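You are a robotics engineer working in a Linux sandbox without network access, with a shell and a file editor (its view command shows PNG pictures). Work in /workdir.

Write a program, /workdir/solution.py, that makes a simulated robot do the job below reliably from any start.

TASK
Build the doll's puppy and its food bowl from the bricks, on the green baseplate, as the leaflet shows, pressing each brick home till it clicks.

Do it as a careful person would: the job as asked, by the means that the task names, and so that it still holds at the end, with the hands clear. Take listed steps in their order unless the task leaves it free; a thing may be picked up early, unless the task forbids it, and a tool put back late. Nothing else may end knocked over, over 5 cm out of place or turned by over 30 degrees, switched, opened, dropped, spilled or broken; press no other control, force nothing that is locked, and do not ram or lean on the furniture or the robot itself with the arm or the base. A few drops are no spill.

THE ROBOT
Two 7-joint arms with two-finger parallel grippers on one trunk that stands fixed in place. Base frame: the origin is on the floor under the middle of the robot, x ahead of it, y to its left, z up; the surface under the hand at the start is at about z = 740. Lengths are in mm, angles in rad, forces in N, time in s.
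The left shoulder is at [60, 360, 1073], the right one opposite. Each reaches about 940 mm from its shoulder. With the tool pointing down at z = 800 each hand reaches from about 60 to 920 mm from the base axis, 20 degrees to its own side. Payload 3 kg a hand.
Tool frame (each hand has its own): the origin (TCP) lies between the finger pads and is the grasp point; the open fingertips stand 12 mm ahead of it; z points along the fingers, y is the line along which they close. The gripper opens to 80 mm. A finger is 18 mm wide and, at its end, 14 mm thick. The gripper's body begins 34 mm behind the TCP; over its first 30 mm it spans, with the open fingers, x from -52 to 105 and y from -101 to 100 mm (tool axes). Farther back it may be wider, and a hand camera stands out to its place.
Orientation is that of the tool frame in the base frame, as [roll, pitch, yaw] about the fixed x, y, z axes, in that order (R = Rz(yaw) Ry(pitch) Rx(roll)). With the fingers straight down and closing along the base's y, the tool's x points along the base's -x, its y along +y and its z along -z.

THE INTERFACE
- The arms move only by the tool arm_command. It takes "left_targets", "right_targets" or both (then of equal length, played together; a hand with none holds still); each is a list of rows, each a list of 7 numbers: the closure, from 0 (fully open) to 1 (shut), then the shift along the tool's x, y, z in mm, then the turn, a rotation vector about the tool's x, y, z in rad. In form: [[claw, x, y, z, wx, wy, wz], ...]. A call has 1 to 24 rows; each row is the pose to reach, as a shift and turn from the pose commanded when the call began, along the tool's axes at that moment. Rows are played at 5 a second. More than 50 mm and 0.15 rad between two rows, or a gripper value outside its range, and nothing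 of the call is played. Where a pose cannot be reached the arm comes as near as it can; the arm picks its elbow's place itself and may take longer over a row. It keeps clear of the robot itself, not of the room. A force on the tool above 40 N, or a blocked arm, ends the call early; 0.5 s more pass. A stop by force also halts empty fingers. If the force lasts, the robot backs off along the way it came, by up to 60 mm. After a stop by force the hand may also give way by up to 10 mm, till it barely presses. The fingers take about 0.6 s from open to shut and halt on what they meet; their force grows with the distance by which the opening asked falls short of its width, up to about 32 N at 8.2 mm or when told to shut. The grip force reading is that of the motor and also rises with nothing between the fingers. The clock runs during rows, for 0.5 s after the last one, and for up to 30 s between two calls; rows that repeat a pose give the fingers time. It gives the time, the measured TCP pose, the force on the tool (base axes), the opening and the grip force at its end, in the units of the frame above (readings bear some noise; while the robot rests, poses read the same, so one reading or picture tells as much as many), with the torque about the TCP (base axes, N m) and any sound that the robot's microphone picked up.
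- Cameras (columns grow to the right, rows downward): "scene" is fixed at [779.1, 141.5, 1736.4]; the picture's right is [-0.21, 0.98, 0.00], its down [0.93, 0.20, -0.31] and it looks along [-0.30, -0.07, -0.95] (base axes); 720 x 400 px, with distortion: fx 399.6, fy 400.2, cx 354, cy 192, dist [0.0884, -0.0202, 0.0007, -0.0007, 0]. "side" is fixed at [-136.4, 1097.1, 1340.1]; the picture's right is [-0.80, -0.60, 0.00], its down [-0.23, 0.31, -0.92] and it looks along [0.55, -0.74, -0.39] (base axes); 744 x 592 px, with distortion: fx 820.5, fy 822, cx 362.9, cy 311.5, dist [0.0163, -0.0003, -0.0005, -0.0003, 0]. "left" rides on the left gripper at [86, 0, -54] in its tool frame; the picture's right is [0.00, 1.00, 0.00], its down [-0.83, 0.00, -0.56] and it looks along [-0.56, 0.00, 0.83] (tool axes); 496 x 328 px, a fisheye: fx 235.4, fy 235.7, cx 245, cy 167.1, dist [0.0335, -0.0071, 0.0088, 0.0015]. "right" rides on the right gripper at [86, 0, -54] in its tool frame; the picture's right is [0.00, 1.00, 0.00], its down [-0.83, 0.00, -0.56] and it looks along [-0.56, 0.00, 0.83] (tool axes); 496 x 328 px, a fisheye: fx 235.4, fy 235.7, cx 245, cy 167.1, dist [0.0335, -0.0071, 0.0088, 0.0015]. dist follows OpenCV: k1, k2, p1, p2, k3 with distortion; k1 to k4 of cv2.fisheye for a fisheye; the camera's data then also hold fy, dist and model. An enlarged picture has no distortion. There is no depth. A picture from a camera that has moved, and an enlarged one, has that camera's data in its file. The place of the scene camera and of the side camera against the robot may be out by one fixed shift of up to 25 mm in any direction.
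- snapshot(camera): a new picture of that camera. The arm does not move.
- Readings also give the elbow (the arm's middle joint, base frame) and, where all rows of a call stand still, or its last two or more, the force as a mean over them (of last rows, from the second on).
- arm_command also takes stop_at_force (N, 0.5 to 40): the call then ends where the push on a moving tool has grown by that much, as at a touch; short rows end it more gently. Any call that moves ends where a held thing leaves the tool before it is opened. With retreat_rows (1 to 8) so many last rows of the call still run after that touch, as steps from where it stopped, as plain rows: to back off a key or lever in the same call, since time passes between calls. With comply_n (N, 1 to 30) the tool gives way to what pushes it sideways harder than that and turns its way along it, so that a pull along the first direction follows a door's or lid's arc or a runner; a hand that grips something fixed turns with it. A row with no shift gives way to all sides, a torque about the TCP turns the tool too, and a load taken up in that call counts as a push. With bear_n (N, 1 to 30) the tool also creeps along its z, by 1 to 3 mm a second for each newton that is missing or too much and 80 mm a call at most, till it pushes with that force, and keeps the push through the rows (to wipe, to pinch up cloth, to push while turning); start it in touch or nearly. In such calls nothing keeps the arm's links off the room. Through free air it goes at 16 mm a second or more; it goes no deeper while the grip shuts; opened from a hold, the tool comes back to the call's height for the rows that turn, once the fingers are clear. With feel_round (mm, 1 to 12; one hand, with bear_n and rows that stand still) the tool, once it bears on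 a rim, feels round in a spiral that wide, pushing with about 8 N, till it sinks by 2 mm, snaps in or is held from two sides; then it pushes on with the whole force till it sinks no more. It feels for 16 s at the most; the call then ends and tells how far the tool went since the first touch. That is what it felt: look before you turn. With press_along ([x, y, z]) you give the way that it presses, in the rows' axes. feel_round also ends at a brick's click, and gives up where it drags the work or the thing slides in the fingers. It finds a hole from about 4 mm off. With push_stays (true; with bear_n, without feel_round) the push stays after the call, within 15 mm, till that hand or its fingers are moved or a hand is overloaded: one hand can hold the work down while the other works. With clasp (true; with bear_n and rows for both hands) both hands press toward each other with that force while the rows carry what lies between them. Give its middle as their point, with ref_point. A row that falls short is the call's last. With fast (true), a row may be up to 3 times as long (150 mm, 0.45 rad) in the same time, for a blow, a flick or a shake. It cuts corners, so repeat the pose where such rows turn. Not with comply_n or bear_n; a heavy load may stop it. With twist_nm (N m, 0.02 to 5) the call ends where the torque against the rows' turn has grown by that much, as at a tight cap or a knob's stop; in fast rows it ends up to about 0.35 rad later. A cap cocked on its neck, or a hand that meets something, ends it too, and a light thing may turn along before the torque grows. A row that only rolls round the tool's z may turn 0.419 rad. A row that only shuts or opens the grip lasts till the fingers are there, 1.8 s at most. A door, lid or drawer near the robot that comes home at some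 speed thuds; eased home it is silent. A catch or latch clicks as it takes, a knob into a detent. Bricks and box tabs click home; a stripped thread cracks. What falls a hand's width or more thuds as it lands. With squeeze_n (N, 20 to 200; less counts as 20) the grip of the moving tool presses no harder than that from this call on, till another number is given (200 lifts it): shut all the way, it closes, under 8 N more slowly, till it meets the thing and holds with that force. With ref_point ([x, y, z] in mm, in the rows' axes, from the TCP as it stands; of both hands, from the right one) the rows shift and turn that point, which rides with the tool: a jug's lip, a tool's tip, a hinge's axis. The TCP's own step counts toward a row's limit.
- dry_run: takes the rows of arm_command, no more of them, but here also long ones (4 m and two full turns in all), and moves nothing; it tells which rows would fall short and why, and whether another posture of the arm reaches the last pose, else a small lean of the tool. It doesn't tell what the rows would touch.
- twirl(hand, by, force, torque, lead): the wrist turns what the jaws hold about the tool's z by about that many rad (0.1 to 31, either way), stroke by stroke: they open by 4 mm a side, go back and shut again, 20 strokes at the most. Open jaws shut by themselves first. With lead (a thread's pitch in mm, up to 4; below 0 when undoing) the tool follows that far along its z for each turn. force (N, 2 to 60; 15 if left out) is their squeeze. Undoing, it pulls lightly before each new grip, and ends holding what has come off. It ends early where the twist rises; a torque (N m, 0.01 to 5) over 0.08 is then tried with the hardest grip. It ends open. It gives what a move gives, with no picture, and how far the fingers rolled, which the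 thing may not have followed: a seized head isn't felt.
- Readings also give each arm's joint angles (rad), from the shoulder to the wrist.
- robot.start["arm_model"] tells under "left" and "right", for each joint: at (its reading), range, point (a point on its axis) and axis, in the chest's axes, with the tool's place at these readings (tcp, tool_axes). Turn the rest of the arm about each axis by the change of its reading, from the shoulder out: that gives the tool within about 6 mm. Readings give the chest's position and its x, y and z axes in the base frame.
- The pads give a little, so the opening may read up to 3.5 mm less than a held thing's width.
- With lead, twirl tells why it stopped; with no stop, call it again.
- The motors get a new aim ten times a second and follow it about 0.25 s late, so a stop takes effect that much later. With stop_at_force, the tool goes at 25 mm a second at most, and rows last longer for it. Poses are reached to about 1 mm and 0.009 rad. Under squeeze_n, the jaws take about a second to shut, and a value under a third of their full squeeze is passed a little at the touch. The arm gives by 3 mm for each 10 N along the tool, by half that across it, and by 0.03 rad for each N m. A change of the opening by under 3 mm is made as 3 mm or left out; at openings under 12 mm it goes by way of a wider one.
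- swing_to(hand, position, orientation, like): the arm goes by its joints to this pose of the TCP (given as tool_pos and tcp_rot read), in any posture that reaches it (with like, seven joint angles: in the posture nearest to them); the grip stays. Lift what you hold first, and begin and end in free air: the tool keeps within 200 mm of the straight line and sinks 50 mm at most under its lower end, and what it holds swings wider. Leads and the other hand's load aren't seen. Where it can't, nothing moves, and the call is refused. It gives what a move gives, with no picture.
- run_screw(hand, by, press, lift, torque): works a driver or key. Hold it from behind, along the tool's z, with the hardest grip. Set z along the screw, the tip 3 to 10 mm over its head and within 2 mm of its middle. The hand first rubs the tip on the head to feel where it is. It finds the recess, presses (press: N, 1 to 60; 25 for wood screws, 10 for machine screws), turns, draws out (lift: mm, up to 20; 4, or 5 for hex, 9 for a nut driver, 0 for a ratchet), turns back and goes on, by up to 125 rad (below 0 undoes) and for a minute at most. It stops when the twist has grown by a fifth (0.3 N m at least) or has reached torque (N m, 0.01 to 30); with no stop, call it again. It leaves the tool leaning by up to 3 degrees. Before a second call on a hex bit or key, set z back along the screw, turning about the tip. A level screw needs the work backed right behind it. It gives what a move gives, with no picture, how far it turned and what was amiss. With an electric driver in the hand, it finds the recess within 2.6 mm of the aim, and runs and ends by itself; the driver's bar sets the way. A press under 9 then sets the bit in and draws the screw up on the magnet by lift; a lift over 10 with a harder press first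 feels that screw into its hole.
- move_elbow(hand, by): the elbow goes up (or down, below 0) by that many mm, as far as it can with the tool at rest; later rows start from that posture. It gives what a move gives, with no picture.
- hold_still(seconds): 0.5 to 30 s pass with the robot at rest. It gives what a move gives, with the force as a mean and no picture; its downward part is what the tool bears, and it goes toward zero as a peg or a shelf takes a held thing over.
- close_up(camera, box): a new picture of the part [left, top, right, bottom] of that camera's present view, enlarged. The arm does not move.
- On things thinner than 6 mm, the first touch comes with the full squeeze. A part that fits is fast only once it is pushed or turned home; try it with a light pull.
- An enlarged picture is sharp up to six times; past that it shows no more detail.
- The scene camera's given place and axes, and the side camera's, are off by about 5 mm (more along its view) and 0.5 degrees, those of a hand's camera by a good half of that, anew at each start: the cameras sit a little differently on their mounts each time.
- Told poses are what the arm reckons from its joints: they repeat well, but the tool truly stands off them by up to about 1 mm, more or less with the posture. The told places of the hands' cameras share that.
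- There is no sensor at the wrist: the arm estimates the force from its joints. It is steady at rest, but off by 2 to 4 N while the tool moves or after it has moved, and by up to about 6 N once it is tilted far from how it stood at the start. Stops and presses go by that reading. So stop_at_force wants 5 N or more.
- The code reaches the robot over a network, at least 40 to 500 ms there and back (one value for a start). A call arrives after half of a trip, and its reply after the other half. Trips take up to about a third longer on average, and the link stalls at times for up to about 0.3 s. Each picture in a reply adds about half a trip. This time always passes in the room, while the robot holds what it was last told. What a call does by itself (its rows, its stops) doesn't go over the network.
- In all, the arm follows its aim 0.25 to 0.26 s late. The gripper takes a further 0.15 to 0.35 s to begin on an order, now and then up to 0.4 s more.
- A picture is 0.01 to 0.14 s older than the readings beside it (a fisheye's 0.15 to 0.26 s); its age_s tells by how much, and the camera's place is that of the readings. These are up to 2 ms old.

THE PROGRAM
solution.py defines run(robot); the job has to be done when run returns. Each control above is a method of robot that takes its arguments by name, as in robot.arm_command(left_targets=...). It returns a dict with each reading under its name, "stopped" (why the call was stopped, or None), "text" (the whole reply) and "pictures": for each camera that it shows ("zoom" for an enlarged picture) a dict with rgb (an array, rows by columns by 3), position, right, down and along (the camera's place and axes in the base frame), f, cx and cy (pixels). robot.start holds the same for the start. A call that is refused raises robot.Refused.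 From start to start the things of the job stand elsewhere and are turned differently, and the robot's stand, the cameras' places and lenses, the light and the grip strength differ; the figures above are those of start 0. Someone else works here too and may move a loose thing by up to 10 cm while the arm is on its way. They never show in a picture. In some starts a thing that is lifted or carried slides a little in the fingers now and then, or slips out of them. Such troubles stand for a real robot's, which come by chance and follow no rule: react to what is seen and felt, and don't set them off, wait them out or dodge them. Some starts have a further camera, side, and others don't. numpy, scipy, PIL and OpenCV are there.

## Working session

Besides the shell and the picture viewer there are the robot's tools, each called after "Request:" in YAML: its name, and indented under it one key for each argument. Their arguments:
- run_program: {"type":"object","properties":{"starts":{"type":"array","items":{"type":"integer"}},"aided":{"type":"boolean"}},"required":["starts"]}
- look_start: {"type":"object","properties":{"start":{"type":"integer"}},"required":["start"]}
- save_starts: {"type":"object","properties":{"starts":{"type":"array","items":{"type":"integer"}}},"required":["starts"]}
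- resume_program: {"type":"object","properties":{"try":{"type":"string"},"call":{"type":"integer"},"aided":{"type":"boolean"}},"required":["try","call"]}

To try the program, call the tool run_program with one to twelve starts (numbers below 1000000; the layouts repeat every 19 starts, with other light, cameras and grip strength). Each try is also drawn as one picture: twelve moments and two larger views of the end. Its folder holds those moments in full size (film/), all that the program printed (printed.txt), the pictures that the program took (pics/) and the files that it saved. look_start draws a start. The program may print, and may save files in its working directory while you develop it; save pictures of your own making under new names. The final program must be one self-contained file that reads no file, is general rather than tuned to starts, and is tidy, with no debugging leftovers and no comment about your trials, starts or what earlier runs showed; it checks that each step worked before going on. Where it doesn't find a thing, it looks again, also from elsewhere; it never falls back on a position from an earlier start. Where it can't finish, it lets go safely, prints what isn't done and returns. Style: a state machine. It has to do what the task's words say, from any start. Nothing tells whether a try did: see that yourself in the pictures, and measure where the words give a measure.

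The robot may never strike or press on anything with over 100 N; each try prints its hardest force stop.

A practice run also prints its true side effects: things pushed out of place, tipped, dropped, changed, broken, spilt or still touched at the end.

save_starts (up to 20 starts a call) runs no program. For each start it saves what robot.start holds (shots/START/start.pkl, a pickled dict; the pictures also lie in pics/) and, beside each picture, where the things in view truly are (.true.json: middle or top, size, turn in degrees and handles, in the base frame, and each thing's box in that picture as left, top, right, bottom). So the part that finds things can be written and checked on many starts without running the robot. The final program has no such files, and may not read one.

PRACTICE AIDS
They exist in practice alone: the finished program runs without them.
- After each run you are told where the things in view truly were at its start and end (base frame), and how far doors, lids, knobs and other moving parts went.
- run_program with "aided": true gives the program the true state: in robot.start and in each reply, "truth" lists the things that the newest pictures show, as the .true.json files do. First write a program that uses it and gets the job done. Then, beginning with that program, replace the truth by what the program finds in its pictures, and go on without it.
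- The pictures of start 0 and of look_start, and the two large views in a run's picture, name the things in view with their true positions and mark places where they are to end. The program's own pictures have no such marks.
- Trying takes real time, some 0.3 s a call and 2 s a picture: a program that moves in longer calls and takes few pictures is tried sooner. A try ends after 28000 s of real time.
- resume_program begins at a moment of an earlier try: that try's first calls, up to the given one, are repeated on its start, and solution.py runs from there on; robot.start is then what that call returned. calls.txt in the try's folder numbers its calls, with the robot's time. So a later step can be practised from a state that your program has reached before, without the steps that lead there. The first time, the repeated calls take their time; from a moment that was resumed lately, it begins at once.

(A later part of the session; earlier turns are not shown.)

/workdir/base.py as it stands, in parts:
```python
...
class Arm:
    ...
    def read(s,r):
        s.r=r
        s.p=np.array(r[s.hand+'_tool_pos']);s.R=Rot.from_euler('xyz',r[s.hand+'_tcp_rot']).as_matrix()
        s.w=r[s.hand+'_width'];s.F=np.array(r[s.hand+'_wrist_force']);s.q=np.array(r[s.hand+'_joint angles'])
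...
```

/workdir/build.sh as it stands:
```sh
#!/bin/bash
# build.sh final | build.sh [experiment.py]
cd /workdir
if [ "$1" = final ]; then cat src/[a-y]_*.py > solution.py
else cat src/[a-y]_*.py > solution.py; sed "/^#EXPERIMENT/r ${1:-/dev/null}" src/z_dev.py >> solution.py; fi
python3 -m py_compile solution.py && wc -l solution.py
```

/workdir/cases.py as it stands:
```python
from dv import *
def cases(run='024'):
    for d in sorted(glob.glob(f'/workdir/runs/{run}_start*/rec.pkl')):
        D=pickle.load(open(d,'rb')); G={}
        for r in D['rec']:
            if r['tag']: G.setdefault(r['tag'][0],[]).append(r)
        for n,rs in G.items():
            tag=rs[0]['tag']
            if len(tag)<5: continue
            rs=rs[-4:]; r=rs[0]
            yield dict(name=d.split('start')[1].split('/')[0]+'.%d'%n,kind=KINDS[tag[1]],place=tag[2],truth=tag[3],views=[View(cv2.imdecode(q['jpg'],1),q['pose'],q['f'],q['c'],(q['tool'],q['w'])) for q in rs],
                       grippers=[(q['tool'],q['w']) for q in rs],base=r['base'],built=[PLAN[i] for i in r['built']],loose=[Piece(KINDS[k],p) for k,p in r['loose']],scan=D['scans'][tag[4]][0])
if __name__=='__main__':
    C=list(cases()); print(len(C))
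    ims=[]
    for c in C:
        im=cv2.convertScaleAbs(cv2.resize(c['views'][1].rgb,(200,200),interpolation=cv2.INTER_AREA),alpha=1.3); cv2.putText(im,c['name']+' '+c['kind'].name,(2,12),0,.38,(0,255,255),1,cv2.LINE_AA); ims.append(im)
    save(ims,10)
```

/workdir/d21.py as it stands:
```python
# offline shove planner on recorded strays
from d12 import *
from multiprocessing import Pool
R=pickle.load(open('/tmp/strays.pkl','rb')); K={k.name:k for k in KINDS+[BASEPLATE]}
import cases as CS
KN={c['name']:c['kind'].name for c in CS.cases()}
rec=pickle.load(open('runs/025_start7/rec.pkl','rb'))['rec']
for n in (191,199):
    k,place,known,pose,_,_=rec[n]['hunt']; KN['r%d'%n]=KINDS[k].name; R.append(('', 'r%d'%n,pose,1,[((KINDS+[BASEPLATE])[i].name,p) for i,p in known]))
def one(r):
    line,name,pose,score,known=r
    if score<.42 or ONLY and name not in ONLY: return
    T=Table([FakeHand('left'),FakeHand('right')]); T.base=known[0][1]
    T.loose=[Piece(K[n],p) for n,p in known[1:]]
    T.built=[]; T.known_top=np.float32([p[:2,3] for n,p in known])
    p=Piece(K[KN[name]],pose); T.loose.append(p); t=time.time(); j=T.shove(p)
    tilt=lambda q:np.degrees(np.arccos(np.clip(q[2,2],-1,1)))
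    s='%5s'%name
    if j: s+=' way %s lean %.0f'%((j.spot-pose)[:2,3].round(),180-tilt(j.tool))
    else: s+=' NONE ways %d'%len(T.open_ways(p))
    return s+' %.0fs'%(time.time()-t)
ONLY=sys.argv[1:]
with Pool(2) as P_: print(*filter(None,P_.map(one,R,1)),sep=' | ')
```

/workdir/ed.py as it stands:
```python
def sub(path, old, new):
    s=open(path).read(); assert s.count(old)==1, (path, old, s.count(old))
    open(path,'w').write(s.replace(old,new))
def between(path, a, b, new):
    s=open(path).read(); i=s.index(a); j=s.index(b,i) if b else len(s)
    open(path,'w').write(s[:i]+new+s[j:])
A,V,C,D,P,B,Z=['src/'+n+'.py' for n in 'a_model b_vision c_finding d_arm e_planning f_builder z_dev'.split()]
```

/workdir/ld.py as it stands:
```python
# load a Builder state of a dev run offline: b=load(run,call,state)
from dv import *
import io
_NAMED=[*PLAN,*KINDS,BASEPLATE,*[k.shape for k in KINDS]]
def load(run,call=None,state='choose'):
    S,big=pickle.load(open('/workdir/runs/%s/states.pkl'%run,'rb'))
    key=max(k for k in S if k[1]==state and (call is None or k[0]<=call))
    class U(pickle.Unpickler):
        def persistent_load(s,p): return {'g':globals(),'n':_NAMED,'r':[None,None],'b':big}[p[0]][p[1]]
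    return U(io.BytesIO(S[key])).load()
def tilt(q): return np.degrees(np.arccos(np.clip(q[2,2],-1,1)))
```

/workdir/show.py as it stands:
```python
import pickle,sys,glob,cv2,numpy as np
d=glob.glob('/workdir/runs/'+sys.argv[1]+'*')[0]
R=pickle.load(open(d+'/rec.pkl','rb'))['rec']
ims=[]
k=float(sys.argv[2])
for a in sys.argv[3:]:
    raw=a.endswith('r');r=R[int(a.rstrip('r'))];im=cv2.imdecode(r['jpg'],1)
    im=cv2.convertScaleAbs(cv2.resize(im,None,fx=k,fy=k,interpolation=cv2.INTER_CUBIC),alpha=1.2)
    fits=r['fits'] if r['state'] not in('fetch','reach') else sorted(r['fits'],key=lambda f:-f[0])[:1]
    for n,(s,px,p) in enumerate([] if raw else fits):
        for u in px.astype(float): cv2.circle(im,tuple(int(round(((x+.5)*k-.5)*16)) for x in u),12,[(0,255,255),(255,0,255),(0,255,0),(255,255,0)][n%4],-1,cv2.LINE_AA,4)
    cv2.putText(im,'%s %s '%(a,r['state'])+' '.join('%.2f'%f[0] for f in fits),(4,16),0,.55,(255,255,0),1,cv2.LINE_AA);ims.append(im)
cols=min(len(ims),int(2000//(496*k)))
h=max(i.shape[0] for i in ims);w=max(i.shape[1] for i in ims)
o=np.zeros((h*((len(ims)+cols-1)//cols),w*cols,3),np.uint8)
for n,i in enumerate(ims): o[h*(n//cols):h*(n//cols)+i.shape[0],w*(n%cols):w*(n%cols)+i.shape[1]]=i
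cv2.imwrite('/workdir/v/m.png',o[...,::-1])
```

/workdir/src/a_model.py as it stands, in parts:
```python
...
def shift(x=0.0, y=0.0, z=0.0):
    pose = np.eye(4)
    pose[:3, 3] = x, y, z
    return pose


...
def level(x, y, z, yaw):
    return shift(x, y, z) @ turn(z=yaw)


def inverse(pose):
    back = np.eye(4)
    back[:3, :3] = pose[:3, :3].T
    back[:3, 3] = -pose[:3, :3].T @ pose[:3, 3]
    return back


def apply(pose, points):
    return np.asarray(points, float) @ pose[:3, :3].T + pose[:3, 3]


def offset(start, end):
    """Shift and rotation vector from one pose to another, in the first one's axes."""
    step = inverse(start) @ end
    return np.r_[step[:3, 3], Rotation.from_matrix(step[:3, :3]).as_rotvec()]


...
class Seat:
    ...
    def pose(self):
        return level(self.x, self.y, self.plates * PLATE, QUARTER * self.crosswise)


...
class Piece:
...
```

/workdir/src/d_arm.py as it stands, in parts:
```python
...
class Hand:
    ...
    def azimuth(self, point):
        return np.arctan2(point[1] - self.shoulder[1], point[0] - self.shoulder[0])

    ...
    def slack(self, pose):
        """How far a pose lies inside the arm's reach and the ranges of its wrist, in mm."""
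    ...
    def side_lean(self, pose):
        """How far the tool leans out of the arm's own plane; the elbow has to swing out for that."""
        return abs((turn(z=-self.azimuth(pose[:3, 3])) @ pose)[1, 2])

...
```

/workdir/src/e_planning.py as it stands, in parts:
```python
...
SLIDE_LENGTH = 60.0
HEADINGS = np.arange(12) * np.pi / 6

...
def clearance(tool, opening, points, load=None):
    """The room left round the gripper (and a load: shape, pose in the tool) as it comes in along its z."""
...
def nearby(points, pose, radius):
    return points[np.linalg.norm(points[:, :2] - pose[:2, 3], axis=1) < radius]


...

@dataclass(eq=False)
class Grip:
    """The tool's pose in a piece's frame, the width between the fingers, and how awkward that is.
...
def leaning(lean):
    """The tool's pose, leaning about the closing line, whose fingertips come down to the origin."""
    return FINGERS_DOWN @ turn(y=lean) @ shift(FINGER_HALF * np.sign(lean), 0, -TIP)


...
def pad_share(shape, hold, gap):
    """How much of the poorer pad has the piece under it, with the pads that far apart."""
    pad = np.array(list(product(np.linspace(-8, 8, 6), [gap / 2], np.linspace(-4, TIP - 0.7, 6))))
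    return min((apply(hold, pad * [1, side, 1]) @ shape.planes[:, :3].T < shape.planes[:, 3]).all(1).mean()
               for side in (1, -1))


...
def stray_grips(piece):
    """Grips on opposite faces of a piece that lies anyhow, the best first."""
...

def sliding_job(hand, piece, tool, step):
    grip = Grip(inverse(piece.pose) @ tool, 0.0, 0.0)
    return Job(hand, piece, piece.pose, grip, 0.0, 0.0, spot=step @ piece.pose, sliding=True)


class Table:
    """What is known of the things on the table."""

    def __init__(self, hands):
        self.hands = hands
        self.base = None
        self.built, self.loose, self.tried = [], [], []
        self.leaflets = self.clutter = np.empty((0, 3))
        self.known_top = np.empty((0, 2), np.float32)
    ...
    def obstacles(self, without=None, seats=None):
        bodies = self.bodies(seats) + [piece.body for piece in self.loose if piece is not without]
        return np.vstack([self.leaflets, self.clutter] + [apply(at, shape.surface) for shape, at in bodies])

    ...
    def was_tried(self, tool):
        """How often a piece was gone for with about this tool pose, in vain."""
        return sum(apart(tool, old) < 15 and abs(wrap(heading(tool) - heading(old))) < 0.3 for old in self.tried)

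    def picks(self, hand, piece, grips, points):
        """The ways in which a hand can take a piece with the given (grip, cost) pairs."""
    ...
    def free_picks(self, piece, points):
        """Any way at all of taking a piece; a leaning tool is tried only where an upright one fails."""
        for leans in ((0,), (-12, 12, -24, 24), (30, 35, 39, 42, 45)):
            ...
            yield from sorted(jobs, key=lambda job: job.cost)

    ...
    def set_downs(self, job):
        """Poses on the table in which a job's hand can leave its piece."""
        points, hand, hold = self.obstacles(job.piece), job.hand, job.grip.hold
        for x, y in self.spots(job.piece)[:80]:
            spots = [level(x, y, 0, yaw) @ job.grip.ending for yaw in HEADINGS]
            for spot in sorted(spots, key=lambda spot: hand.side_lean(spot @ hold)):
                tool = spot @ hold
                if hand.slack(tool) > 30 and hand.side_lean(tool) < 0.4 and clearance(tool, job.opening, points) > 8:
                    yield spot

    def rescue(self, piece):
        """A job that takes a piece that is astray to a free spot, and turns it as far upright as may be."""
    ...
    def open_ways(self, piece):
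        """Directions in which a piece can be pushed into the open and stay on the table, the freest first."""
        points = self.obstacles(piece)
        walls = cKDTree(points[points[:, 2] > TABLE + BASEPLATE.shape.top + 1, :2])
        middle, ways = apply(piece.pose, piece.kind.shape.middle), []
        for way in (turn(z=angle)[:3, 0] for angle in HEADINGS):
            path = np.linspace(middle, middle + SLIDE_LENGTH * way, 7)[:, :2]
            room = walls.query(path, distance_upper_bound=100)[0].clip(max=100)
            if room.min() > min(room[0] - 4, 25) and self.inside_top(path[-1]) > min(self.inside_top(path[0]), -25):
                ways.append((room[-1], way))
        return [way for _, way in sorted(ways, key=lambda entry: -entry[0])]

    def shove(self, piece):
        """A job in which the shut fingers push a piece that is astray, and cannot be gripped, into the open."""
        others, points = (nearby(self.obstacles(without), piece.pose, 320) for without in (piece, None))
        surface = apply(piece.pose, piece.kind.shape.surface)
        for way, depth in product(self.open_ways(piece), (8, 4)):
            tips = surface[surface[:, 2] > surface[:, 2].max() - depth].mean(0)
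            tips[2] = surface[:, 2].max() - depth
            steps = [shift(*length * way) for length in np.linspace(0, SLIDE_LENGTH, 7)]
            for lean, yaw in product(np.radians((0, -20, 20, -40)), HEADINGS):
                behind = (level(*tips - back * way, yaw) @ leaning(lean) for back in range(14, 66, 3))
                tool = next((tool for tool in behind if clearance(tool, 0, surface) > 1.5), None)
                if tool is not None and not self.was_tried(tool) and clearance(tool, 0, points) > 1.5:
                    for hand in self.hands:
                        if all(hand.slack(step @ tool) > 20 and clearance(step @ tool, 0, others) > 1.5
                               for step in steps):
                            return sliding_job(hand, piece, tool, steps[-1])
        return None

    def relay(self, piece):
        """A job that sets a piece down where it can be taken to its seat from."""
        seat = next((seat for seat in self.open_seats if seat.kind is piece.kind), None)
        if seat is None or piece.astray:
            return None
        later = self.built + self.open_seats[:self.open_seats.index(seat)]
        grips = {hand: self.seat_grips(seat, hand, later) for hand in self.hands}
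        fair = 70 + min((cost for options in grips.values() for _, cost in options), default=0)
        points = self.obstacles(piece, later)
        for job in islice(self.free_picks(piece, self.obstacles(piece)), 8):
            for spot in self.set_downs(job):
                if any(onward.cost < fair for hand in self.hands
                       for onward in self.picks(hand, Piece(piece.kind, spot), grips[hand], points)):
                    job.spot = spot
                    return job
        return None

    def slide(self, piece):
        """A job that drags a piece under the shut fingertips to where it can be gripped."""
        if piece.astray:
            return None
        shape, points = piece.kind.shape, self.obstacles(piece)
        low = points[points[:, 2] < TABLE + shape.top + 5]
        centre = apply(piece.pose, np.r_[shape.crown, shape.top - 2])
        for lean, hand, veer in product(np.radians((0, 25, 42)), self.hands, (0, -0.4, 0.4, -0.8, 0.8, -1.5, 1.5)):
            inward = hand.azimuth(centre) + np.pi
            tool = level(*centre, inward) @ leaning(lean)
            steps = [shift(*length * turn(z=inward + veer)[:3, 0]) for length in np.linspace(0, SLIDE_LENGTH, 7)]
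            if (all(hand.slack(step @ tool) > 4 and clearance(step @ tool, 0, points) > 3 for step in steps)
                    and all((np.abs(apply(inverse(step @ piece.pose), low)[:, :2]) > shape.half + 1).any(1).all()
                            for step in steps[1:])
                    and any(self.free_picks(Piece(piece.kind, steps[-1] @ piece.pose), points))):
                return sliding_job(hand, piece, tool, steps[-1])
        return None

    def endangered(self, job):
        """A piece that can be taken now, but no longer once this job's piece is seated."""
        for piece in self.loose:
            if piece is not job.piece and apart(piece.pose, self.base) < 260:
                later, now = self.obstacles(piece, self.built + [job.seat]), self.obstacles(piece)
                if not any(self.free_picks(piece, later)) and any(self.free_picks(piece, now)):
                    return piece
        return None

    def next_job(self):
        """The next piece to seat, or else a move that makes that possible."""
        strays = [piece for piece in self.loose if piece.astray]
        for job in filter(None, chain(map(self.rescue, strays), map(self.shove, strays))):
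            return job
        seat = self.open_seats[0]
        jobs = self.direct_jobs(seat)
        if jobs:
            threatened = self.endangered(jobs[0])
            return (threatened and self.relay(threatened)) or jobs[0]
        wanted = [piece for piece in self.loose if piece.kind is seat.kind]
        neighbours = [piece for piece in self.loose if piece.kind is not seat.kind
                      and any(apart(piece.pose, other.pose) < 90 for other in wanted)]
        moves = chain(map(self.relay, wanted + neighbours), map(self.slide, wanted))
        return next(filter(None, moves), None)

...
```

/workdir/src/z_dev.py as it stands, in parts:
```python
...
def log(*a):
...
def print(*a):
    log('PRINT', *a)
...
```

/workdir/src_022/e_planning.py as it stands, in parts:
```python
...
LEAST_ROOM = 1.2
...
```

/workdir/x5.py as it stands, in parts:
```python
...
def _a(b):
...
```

```bash
cd /workdir && cat > /tmp/e.py <<'EOF'
import sys; sys.path.insert(0,'/workdir')
from ed import *
between(P,'    def shove(self','    def relay(','')
between(P,'    def slide(self','    def endangered(','''    def slide(self, piece):
        """A job in which the shut fingers push or drag a piece that cannot be gripped to where it can."""
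        points = nearby(self.obstacles(piece), piece.pose, 320)
        for way in self.open_ways(piece):
            steps = [shift(*length * way) for length in np.linspace(0, SLIDE_LENGTH, 7)]
            end = steps[-1] @ piece.pose
            if not piece.astray and not any(self.free_picks(Piece(piece.kind, end), points)):
                continue
            for hand, tool in pushing_tools(piece, way, self.hands):
                if not self.was_tried(tool) and all(
                        hand.slack(step @ tool) > 4 and clearance(step @ tool, 0, points) > 2 for step in steps):
                    grip = Grip(inverse(piece.pose) @ tool, 0.0, 0.0)
                    return Job(hand, piece, piece.pose, grip, 0.0, 0.0, spot=end, sliding=True)
        return None

''')
between(P,'def sliding_job(','class Table:','')
sub(P,'''@dataclass(eq=False)
class Job''','''def pushing_tools(piece, way, hands):
    """Poses of a hand's shut fingers behind a piece that is to go a certain way, or else bearing on its top."""
    surface = apply(piece.pose, piece.kind.shape.surface)
    top = surface[:, 2].max()
    for depth, lean, hand, yaw in product((8, 4, 2), np.radians((0, 20, -20, 42)), hands, HEADINGS):
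        tips = np.r_[surface[surface[:, 2] > top - depth, :2].mean(0), top - depth]
        tool = level(*tips, hand.azimuth(tips) + yaw) @ leaning(lean)
        if depth > 2:
            behind = (shift(*-back * way) @ tool for back in range(14, 66, 3))
            tool = next((tool for tool in behind if clearance(tool, 0, surface) > 1.5), None)
        if tool is not None and hand.side_lean(tool) < 0.5:
            yield hand, tool


@dataclass(eq=False)
class Job''')
sub(P,"map(self.shove, strays)","map(self.slide, strays)")
sub(P,"            if room.min() > min(room[0] - 4, 25) and","            if room.min() > min(room[0] - 8, 22) and")
EOF
python3 /tmp/e.py && sed -i 's/T.shove/T.slide/' d21.py && python3 - <<'EOF'
from ld import *
for r,c in (('025_start7',551),('025_start7',580),('025_start18',489)):
    b=load(r,c);T=b.table;p=[p for p in T.loose if p.astray or p.pose[0,3]>930][0]
    t=time.time();j=T.slide(p);print(p.pose[:3,3],j and (j.hand.side,j.tool[:3,2:].T,j.spot[:3,3],j.hand.slack(j.tool)),time.time()-t)
EOF
OMP_NUM_THREADS=1 python3 d21.py | tr '|' '\n' | grep NONE
```

```text
[702.92  89.35 750.18] None 1.6115524768829346
[711.2   98.1  749.61] ('left', array([[ -0.34,  -0.04,  -0.94],
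       [706.77,  89.2 , 788.3 ]]), array([711.2 ,  38.1 , 749.61]), np.float64(36.664344734981)) 0.40042829513549805
[938.44 338.66 740.  ] ('left', array([[  0.67,  -0.02,  -0.74],
       [937.4 , 338.69, 759.61]]), array([886.48, 368.66, 740.  ]), np.float64(10.724431708524435)) 0.18087220191955566
   0.4 NONE ways 9 4s 
  11.3 NONE ways 4 2s 
  r191 NONE ways 0 0s 
  r199 NONE ways 0 0s
```

```bash
cd /workdir && python3 - <<'EOF'
from ed import *
sub(P,"clearance(step @ tool, 0, points) > 2 for","clearance(step @ tool, 0, points) > LEAST_ROOM for")
sub(P,"if clearance(tool, 0, surface) > 1.5), None)","if clearance(tool, 0, surface) > LEAST_ROOM), None)")
EOF
python3 - <<'EOF'
from ld import *
for r,c in (('025_start7',551),('025_start7',580),('025_start18',489)):
    b=load(r,c);T=b.table;p=[p for p in T.loose if p.astray or p.pose[0,3]>930][0]
    t=time.time();j=T.slide(p);print(p.pose[:3,3],j and (j.hand.side,j.tool[:3,2:].T,j.spot[:3,3],j.hand.slack(j.tool)),time.time()-t)
EOF
cat mkres.py
```

```text
[702.92  89.35 750.18] ('left', array([[ -0.34,  -0.04,  -0.94],
       [699.3 ,  80.81, 786.21]]), array([702.92,  29.35, 750.18]), np.float64(40.015594035075424)) 1.0513005256652832
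[711.2   98.1  749.61] ('left', array([[ -0.34,  -0.04,  -0.94],
       [706.77,  89.2 , 788.3 ]]), array([711.2 ,  38.1 , 749.61]), np.float64(36.664344734981)) 0.44092607498168945
[938.44 338.66 740.  ] ('left', array([[  0.67,  -0.02,  -0.74],
       [937.4 , 338.69, 759.61]]), array([886.48, 368.66, 740.  ]), np.float64(10.724431708524435)) 0.18445396423339844
import sys,glob,pickle,zlib,base64,pickletools
# mkres.py RUN CALL [STATE] [extra code] -> xr.py
d=glob.glob('runs/'+sys.argv[1]+'*')[0];S,B=pickle.load(open(d+'/states.pkl','rb'));c=int(sys.argv[2])
k=[k for k in S if k[0]==c and (len(sys.argv)<4 or sys.argv[3] in ('',k[1]))][0]
ids={a for op,a,p in pickletools.genops(S[k]) if isinstance(a,int)}
big={i:(v*0 if v.dtype=='uint8' else v) for i,v in B.items() if i in ids}
open('xr.py','w').write('DEV.update(troubles=4,resume=%r)\n%s\n'%(base64.b64encode(zlib.compress(pickle.dumps((c,k[1],S[k],big)))).decode(),sys.argv[4] if len(sys.argv)>4 else ''))
print(k)
```

```bash
cd /workdir && python3 - <<'EOF'
from ed import *
sub(P,"HEADINGS = np.arange(12) * np.pi / 6","HEADINGS = np.arange(24) * np.pi / 12")
sub(P,"@ job.grip.ending for yaw in HEADINGS]","@ job.grip.ending for yaw in HEADINGS[::2]]")
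EOF
python3 mkres.py 025_start7 551 choose "DEV.update(stop=12,troubles=8,lines=14)" && ./build.sh xr.py
```

```text
(551, 'choose')
2187 solution.py
```

Request:
resume_program:
  try: "025_start7"
  call: 551
  aided: true

```text
start 7: the program ran to its end; ended at 1243 s after 205 calls; force stops 0; side effects: none; picture: runs/026_start7/film.png
truly, at the start (base frame, mm): green base plate middle [667.0, 80.0, 745.0], turned 91.0 degrees; white two-by-two brick middle [423.0, 1.0, 752.0], turned 27.0 degrees; white two-by-two brick middle [581.0, 165.0, 752.0], turned 90.0 degrees; orange two-by-two brick middle [712.0, 253.0, 752.0], turned 151.0 degrees; orange two-by-two brick middle [580.0, -103.0, 752.0], turned -102.0 degrees; blue two-by-two brick middle [548.0, 97.0, 752.0], turned 118.0 degrees; yellow two-by-two building tile middle [450.0, -224.0, 743.0], turned 179.0 degrees; white two-by-six building plate middle [450.0, 272.0, 745.0], turned -56.0 degrees; orange two-by-four brick middle [597.0, -218.0, 752.0], turned -97.0 degrees; white two-by-two brick middle [566.0, -45.0, 752.0], turned 93.0 degrees; brown two-by-two building tile middle [563.0, 253.0, 743.0], turned 15.0 degrees; orange two-by-two sloped brick middle [842.0, 315.0, 752.0], turned 121.0 degrees; red two-by-two building plate middle [657.0, -72.0, 745.0], turned 139.0 degrees; white two-by-three brick middle [611.0, 415.0, 752.0], turned -47.0 degrees; orange two-by-four building plate middle [472.0, -148.0, 745.0], turned 74.0 degrees; black one-by-two building tile middle [643.0, 252.0, 743.0], turned 138.0 degrees
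truly, at the end (base frame, mm): green base plate middle [667.0, 44.0, 745.0], turned 87.0 degrees; white two-by-two brick middle [667.0, 60.0, 758.0], turned 87.0 degrees; white two-by-two brick middle [664.0, -4.0, 758.0], turned 87.0 degrees; orange two-by-two brick middle [712.0, 253.0, 752.0], turned 151.0 degrees; orange two-by-two brick middle [664.0, -4.0, 777.0], turned -93.0 degrees; blue two-by-two brick middle [702.0, 106.0, 758.0], turned -93.0 degrees; yellow two-by-two building tile middle [702.0, 106.0, 769.0], turned -93.0 degrees; white two-by-six building plate middle [666.0, 28.0, 790.0], turned -93.0 degrees; orange two-by-four brick middle [665.0, 12.0, 803.0], turned -93.0 degrees; white two-by-two brick middle [667.0, 60.0, 803.0], turned 87.0 degrees; brown two-by-two building tile middle [666.0, 28.0, 814.0], turned -3.0 degrees; orange two-by-two sloped brick middle [702.0, 37.0, 762.0], turned 103.0 degrees; red two-by-two building plate middle [667.0, 60.0, 816.0], turned 177.0 degrees; white two-by-three brick middle [611.0, 415.0, 752.0], turned -47.0 degrees; orange two-by-four building plate middle [472.0, -148.0, 745.0], turned 74.0 degrees; black one-by-two building tile middle [643.0, 252.0, 743.0], turned 138.0 degrees
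903 HUNT orange sloped brick at [715.  41.] pics 4.. -> [701.6 37.1 750.3 | 102.9] tilt 0 score 0.63
1214 no orange sloped brick can be found and taken
built 11 troubles 1 real 1243
```

```bash
cd /workdir && head -32 runs/026_start7/log.txt | cut -c1-190; python3 show.py 026_start7 0.8 4 5 6 7
```

```text
   0.0 CHOOSE (real 727 call 551)
   0.0    RESCUE tilt 0 -> 0 lean 20/20 side 0.08 share 0.00 shove 1
   0.0    JOB left orange sloped brick [699.3 105.0 784.2 | -8.4] seat None spot [702.9 29.4 750.2 | 96.7] cost 0 grip 0 w 0 open 0 slack 41
   0.0 REACH (real 739 call 551)
 869.7    cmd l 15  [712.4, 102.8, 820.2] F [0.5, 0.9, 0.4] w 0.0 j 0.4 1.0 -0.1 1.1 0.1 1.4 0.2
 869.7 SLIDE (real 749 call 552)
 872.0    cmd l 7 {'stop_at_force': 9} [700.4, 104.3, 788.3] F [1.5, 0.8, 0.2] w 0.0 j 0.4 1.0 -0.1 1.2 0.1 1.3 0.2
 876.5    cmd l 19 {'stop_at_force': 14} [699.7, 45.5, 784.7] F [1.5, 1.3, 2.6] w 0.0 j 0.5 1.2 -0.1 0.9 0.1 1.4 0.2
 876.5 RECOVER (real 754 call 554)
 880.0    cmd l 2  [710.9, 43.5, 817.5] F [0.7, -0.2, 1.3] w 0.0 j 0.4 1.2 -0.1 0.8 0.1 1.5 0.2
 882.3    cmd l 8  [659.3, -63.8, 1060.3] F [0.6, 0.9, 1.6] w 0.0 j 0.7 0.6 -0.1 1.2 0.1 1.3 0.6
 882.3    base [666.1 44.1 740.0 | 87.3]
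 882.3 HUNT (real 763 call 562)
 890.2    cmd l 24  [725.8, 19.2, 957.7] F [1.9, 0.5, 0.8] w 0.0 j 0.3 0.8 0.3 1.2 -0.2 1.2 -2.2
 892.1    cmd l 6  [740.0, 35.9, 935.9] F [0.1, 0.3, 1.2] w 0.0 j 0.2 0.8 0.4 1.2 -0.3 1.2 -2.8
 895.5    cmd l 12  [724.0, 64.4, 935.9] F [1.3, -0.2, 0.4] w 0.0 j 0.3 0.7 0.2 1.4 -0.1 1.0 -1.5
 899.1    cmd l 13  [693.8, 54.2, 876.0] F [0.7, 0.6, 1.4] w 0.0 j 0.5 0.7 -0.1 1.6 0.1 0.9 -0.1
 903.0    cmd l 13  [698.5, 21.5, 875.9] F [0.6, -0.9, 1.3] w 0.0 j 0.7 0.8 -0.3 1.4 0.3 1.0 1.2
 903.0    HUNT orange sloped brick at [715.  41.] pics 4.. -> [701.6 37.1 750.3 | 102.9] tilt 0 score 0.63
 903.0 CHOOSE (real 797 call 571)
 903.0 SURVEY (real 816 call 571)
 936.6    cmd l 13  [439.1, 260.6, 1058.8] F [-0.9, 1.4, -0.1] w 0.0 j 0.7 -0.5 -0.4 2.6 -0.2 1.1 0.4
 941.0    cmd l 7  [690.4, 259.9, 1060.3] F [0.6, 1.1, 0.7] w 0.0 j 0.7 0.3 -0.6 1.7 0.2 1.2 0.0
 947.3    cmd l 12  [380.1, 499.8, 1060.2] F [1.5, -0.3, 0.8] w 0.0 j 0.3 -0.8 -0.6 2.7 -0.5 1.2 -0.0
 952.3    cmd r 14  [440.1, -259.7, 1059.9] F [-1.2, -0.7, 0.3] w 38.7 j 0.2 -0.5 0.1 2.6 0.0 1.0 0.2
 956.5    cmd r 7  [689.8, -261.1, 1059.4] F [-0.3, 0.7, -0.7] w 38.7 j 0.1 0.3 0.0 1.7 -0.0 1.1 0.2
 956.5    base [666.0 44.0 740.0 | 87.2]
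 956.5    stock [666.0 44.0 740.0 | 87.2] missing [] 9
 956.5 CHOOSE (real 865 call 602)
 956.5 SURVEY (real 882 call 602)
 985.1    cmd r 12  [379.5, -498.8, 1059.7] F [0.5, 1.2, -0.3] w 38.7 j -0.1 -0.6 -0.3 2.7 -0.2 1.1 -0.3
 989.4    cmd l 18  [488.4, 149.7, 1060.2] F [0.9, 0.6, 1.3] w 0.0 j 0.3 -0.2 0.2 2.3 0.0 1.0 0.4
```

View /workdir/v/m.png

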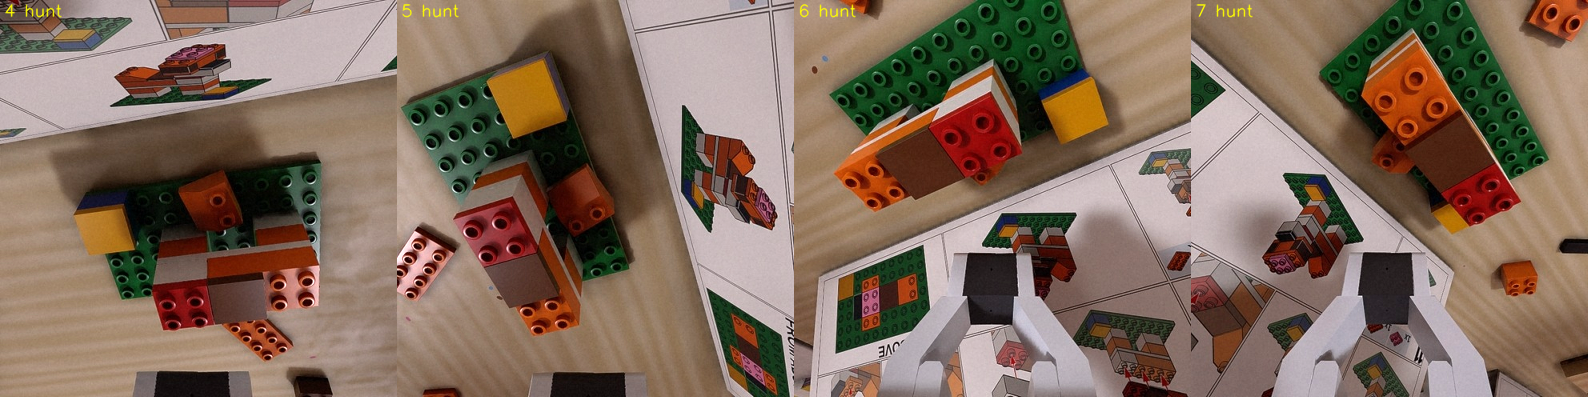

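```bash
cd /workdir && python3 - <<'EOF'
from ed import *
between(P,'''    def rescue(self, piece):''','''    def open_ways(''','''    def rescue(self, piece):
        """A job that takes a piece that is astray to a free spot, and turns it as far upright as may be.

        Where there is no room to come in square to it, the closing fingers square it.
        """
        points, grips = nearby(self.obstacles(), piece.pose, 320), stray_grips(piece)
        middle = apply(piece.pose, piece.kind.shape.middle)
        for twist in (0, 0.13, -0.13, 0.26, -0.26, 0.39, -0.39):
            squared = Piece(piece.kind, level(*middle, twist) @ shift(*-middle) @ piece.pose, piece.score)
            jobs = (job for grip in grips for hand in self.hands
                    for job in self.picks(hand, squared, [(grip, grip.cost)], points))
            for count in (30, 60):
                for job in sorted(islice(jobs, count), key=lambda job: job.cost):
                    job.piece = piece
                    job.spot = next(self.set_downs(job), None)
                    if job.spot is not None:
                        return job
        return None

''')
EOF
cat > d22.py <<'EOF'
from ld import *
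for r,c in (('025_start7',551),('025_start7',580),('026_start7',580)):
    b=load(r,c);T=b.table;p=[p for p in T.loose if p.astray][0]
    t=time.time();j=T.rescue(p);print(p.pose[:3,3],j and (j.hand.side,j.tool[:3,2:].T,'twist',offset(p.pose,j.source)[3:],'ax',j.grip.hold[:3,1],'share',pad_share(p.kind.shape,j.grip.hold,j.grip.width-2),j.opening,j.hand.slack(j.tool),j.cost),time.time()-t)
EOF
python3 d22.py
```

```text
[702.92  89.35 750.18] None 46.660788774490356
[711.2   98.1  749.61] None 33.042805433273315
[701.63  37.1  750.26] ('left', array([[ -0.31,   0.01,  -0.95],
       [708.45,  36.84, 768.67]]), 'twist', array([-0.  , -0.  , -0.26]), 'ax', array([1., 0., 0.]), 'share', np.float64(0.08333333333333333), np.float64(46.46), np.float64(15.14623465060447), np.float64(197.51957692208867)) 35.11566424369812
```

```bash
cd /workdir && sed -n '568,574p' runs/026_start7/calls.txt | cut -c1-120; wc -l runs/026_start7/calls.txt; python3 mkres.py 026_start7 571 choose "DEV.update(stop=12,troubles=8,lines=14)" && ./build.sh xr.py
```

```text
568 899.1 s arm_command
569 899.4 s close_up
570 903.0 s arm_command
571 903.2 s close_up
572 936.6 s arm_command
573 936.8 s close_up
574 937.2 s close_up
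756 runs/026_start7/calls.txt
(571, 'choose')
2194 solution.py
```

Request:
resume_program:
  try: "026_start7"
  call: 571
  aided: true

```text
start 7: the program ran to its end; ended at 1028 s after 47 calls; force stops 0; side effects: none; picture: runs/027_start7/film.png
truly, at the start (base frame, mm): green base plate middle [667.0, 80.0, 745.0], turned 91.0 degrees; white two-by-two brick middle [423.0, 1.0, 752.0], turned 27.0 degrees; white two-by-two brick middle [581.0, 165.0, 752.0], turned 90.0 degrees; orange two-by-two brick middle [712.0, 253.0, 752.0], turned 151.0 degrees; orange two-by-two brick middle [580.0, -103.0, 752.0], turned -102.0 degrees; blue two-by-two brick middle [548.0, 97.0, 752.0], turned 118.0 degrees; yellow two-by-two building tile middle [450.0, -224.0, 743.0], turned 179.0 degrees; white two-by-six building plate middle [450.0, 272.0, 745.0], turned -56.0 degrees; orange two-by-four brick middle [597.0, -218.0, 752.0], turned -97.0 degrees; white two-by-two brick middle [566.0, -45.0, 752.0], turned 93.0 degrees; brown two-by-two building tile middle [563.0, 253.0, 743.0], turned 15.0 degrees; orange two-by-two sloped brick middle [842.0, 315.0, 752.0], turned 121.0 degrees; red two-by-two building plate middle [657.0, -72.0, 745.0], turned 139.0 degrees; white two-by-three brick middle [611.0, 415.0, 752.0], turned -47.0 degrees; orange two-by-four building plate middle [472.0, -148.0, 745.0], turned 74.0 degrees; black one-by-two building tile middle [643.0, 252.0, 743.0], turned 138.0 degrees
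truly, at the end (base frame, mm): green base plate middle [667.0, 45.0, 745.0], turned 87.0 degrees; white two-by-two brick middle [667.0, 61.0, 758.0], turned 87.0 degrees; white two-by-two brick middle [664.0, -3.0, 758.0], turned 87.0 degrees; orange two-by-two brick middle [712.0, 253.0, 752.0], turned 151.0 degrees; orange two-by-two brick middle [664.0, -3.0, 777.0], turned -93.0 degrees; blue two-by-two brick middle [702.0, 107.0, 758.0], turned -93.0 degrees; yellow two-by-two building tile middle [702.0, 107.0, 769.0], turned -93.0 degrees; white two-by-six building plate middle [666.0, 29.0, 790.0], turned -93.0 degrees; orange two-by-four brick middle [665.0, 13.0, 803.0], turned -93.0 degrees; white two-by-two brick middle [667.0, 61.0, 803.0], turned 87.0 degrees; brown two-by-two building tile middle [666.0, 29.0, 814.0], turned -3.0 degrees; orange two-by-two sloped brick middle [664.0, -3.0, 822.0], turned 87.0 degrees; red two-by-two building plate middle [667.0, 61.0, 816.0], turned 177.0 degrees; white two-by-three brick middle [611.0, 415.0, 752.0], turned -47.0 degrees; orange two-by-four building plate middle [472.0, -148.0, 745.0], turned 74.0 degrees; black one-by-two building tile middle [643.0, 252.0, 743.0], turned 138.0 degrees
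972 HUNT orange sloped brick at [462.  55.] pics 0.. -> [462.0 56.0 740.0 | 58.2] tilt 0 score 0.78
built 12 troubles 1 real 225
```

```bash
cd /workdir && sed -i '1s/.*/DEV.update(troubles=30,lines=0)/' x5.py && ./build.sh x5.py && rm -rf src_028 && cp -r src src_028 && cat > rs.py <<'EOF'
# rs.py RUN : short digest of troubles per start
import sys,glob,re
for d in sorted(glob.glob('runs/%s_start*'%sys.argv[1]),key=lambda d:int(d.split('start')[1])):
    out=[]
    for l in open(d+'/log.txt'):
        t=l[:6].strip().split('.')[0]
        if 'PRINT' in l and 'not done: step' not in l:
            m=l.split('PRINT ')[1].strip()
            if 'DROP' in m: out.append('\n  %s DROP %s:'%(t,re.search(r'DROP (\d+)',m)[1]))
            elif 'left the tool' in m: out.append('\n  %s SLIP in %s:'%(t,m.split(':')[0]))
            else: out.append('\n  %s ! %s'%(t,m[:110]))
        elif 'HUNT ' in l and '->' in l:
            m=re.search(r'pics (\d+).. -> (.*)',l); r=re.search(r'(\S+) \| \S+ tilt (\d+) score (\S+)',m[2])
            out.append('h%s(%s)'%(m[1],'z%.0f t%s s%s'%(float(r[1])-740,r[2],r[3]) if r else 'NONE'))
        elif 'RESCUE' in l: out.append('SHOVE' if 'shove 1' in l else 'R')
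        elif ' SURVEY' in l and float(t)>30: out.append('SURVEY')
        elif ' TAMP' in l: out.append('\n  %s TAMP'%t)
        elif 'Traceback' in l: out.append('TRACEBACK')
    print(d.split('_')[1],open(d+'/printed.txt').read().strip().split('\n')[-1],*out)
EOF
```

```text
2208 solution.py
```

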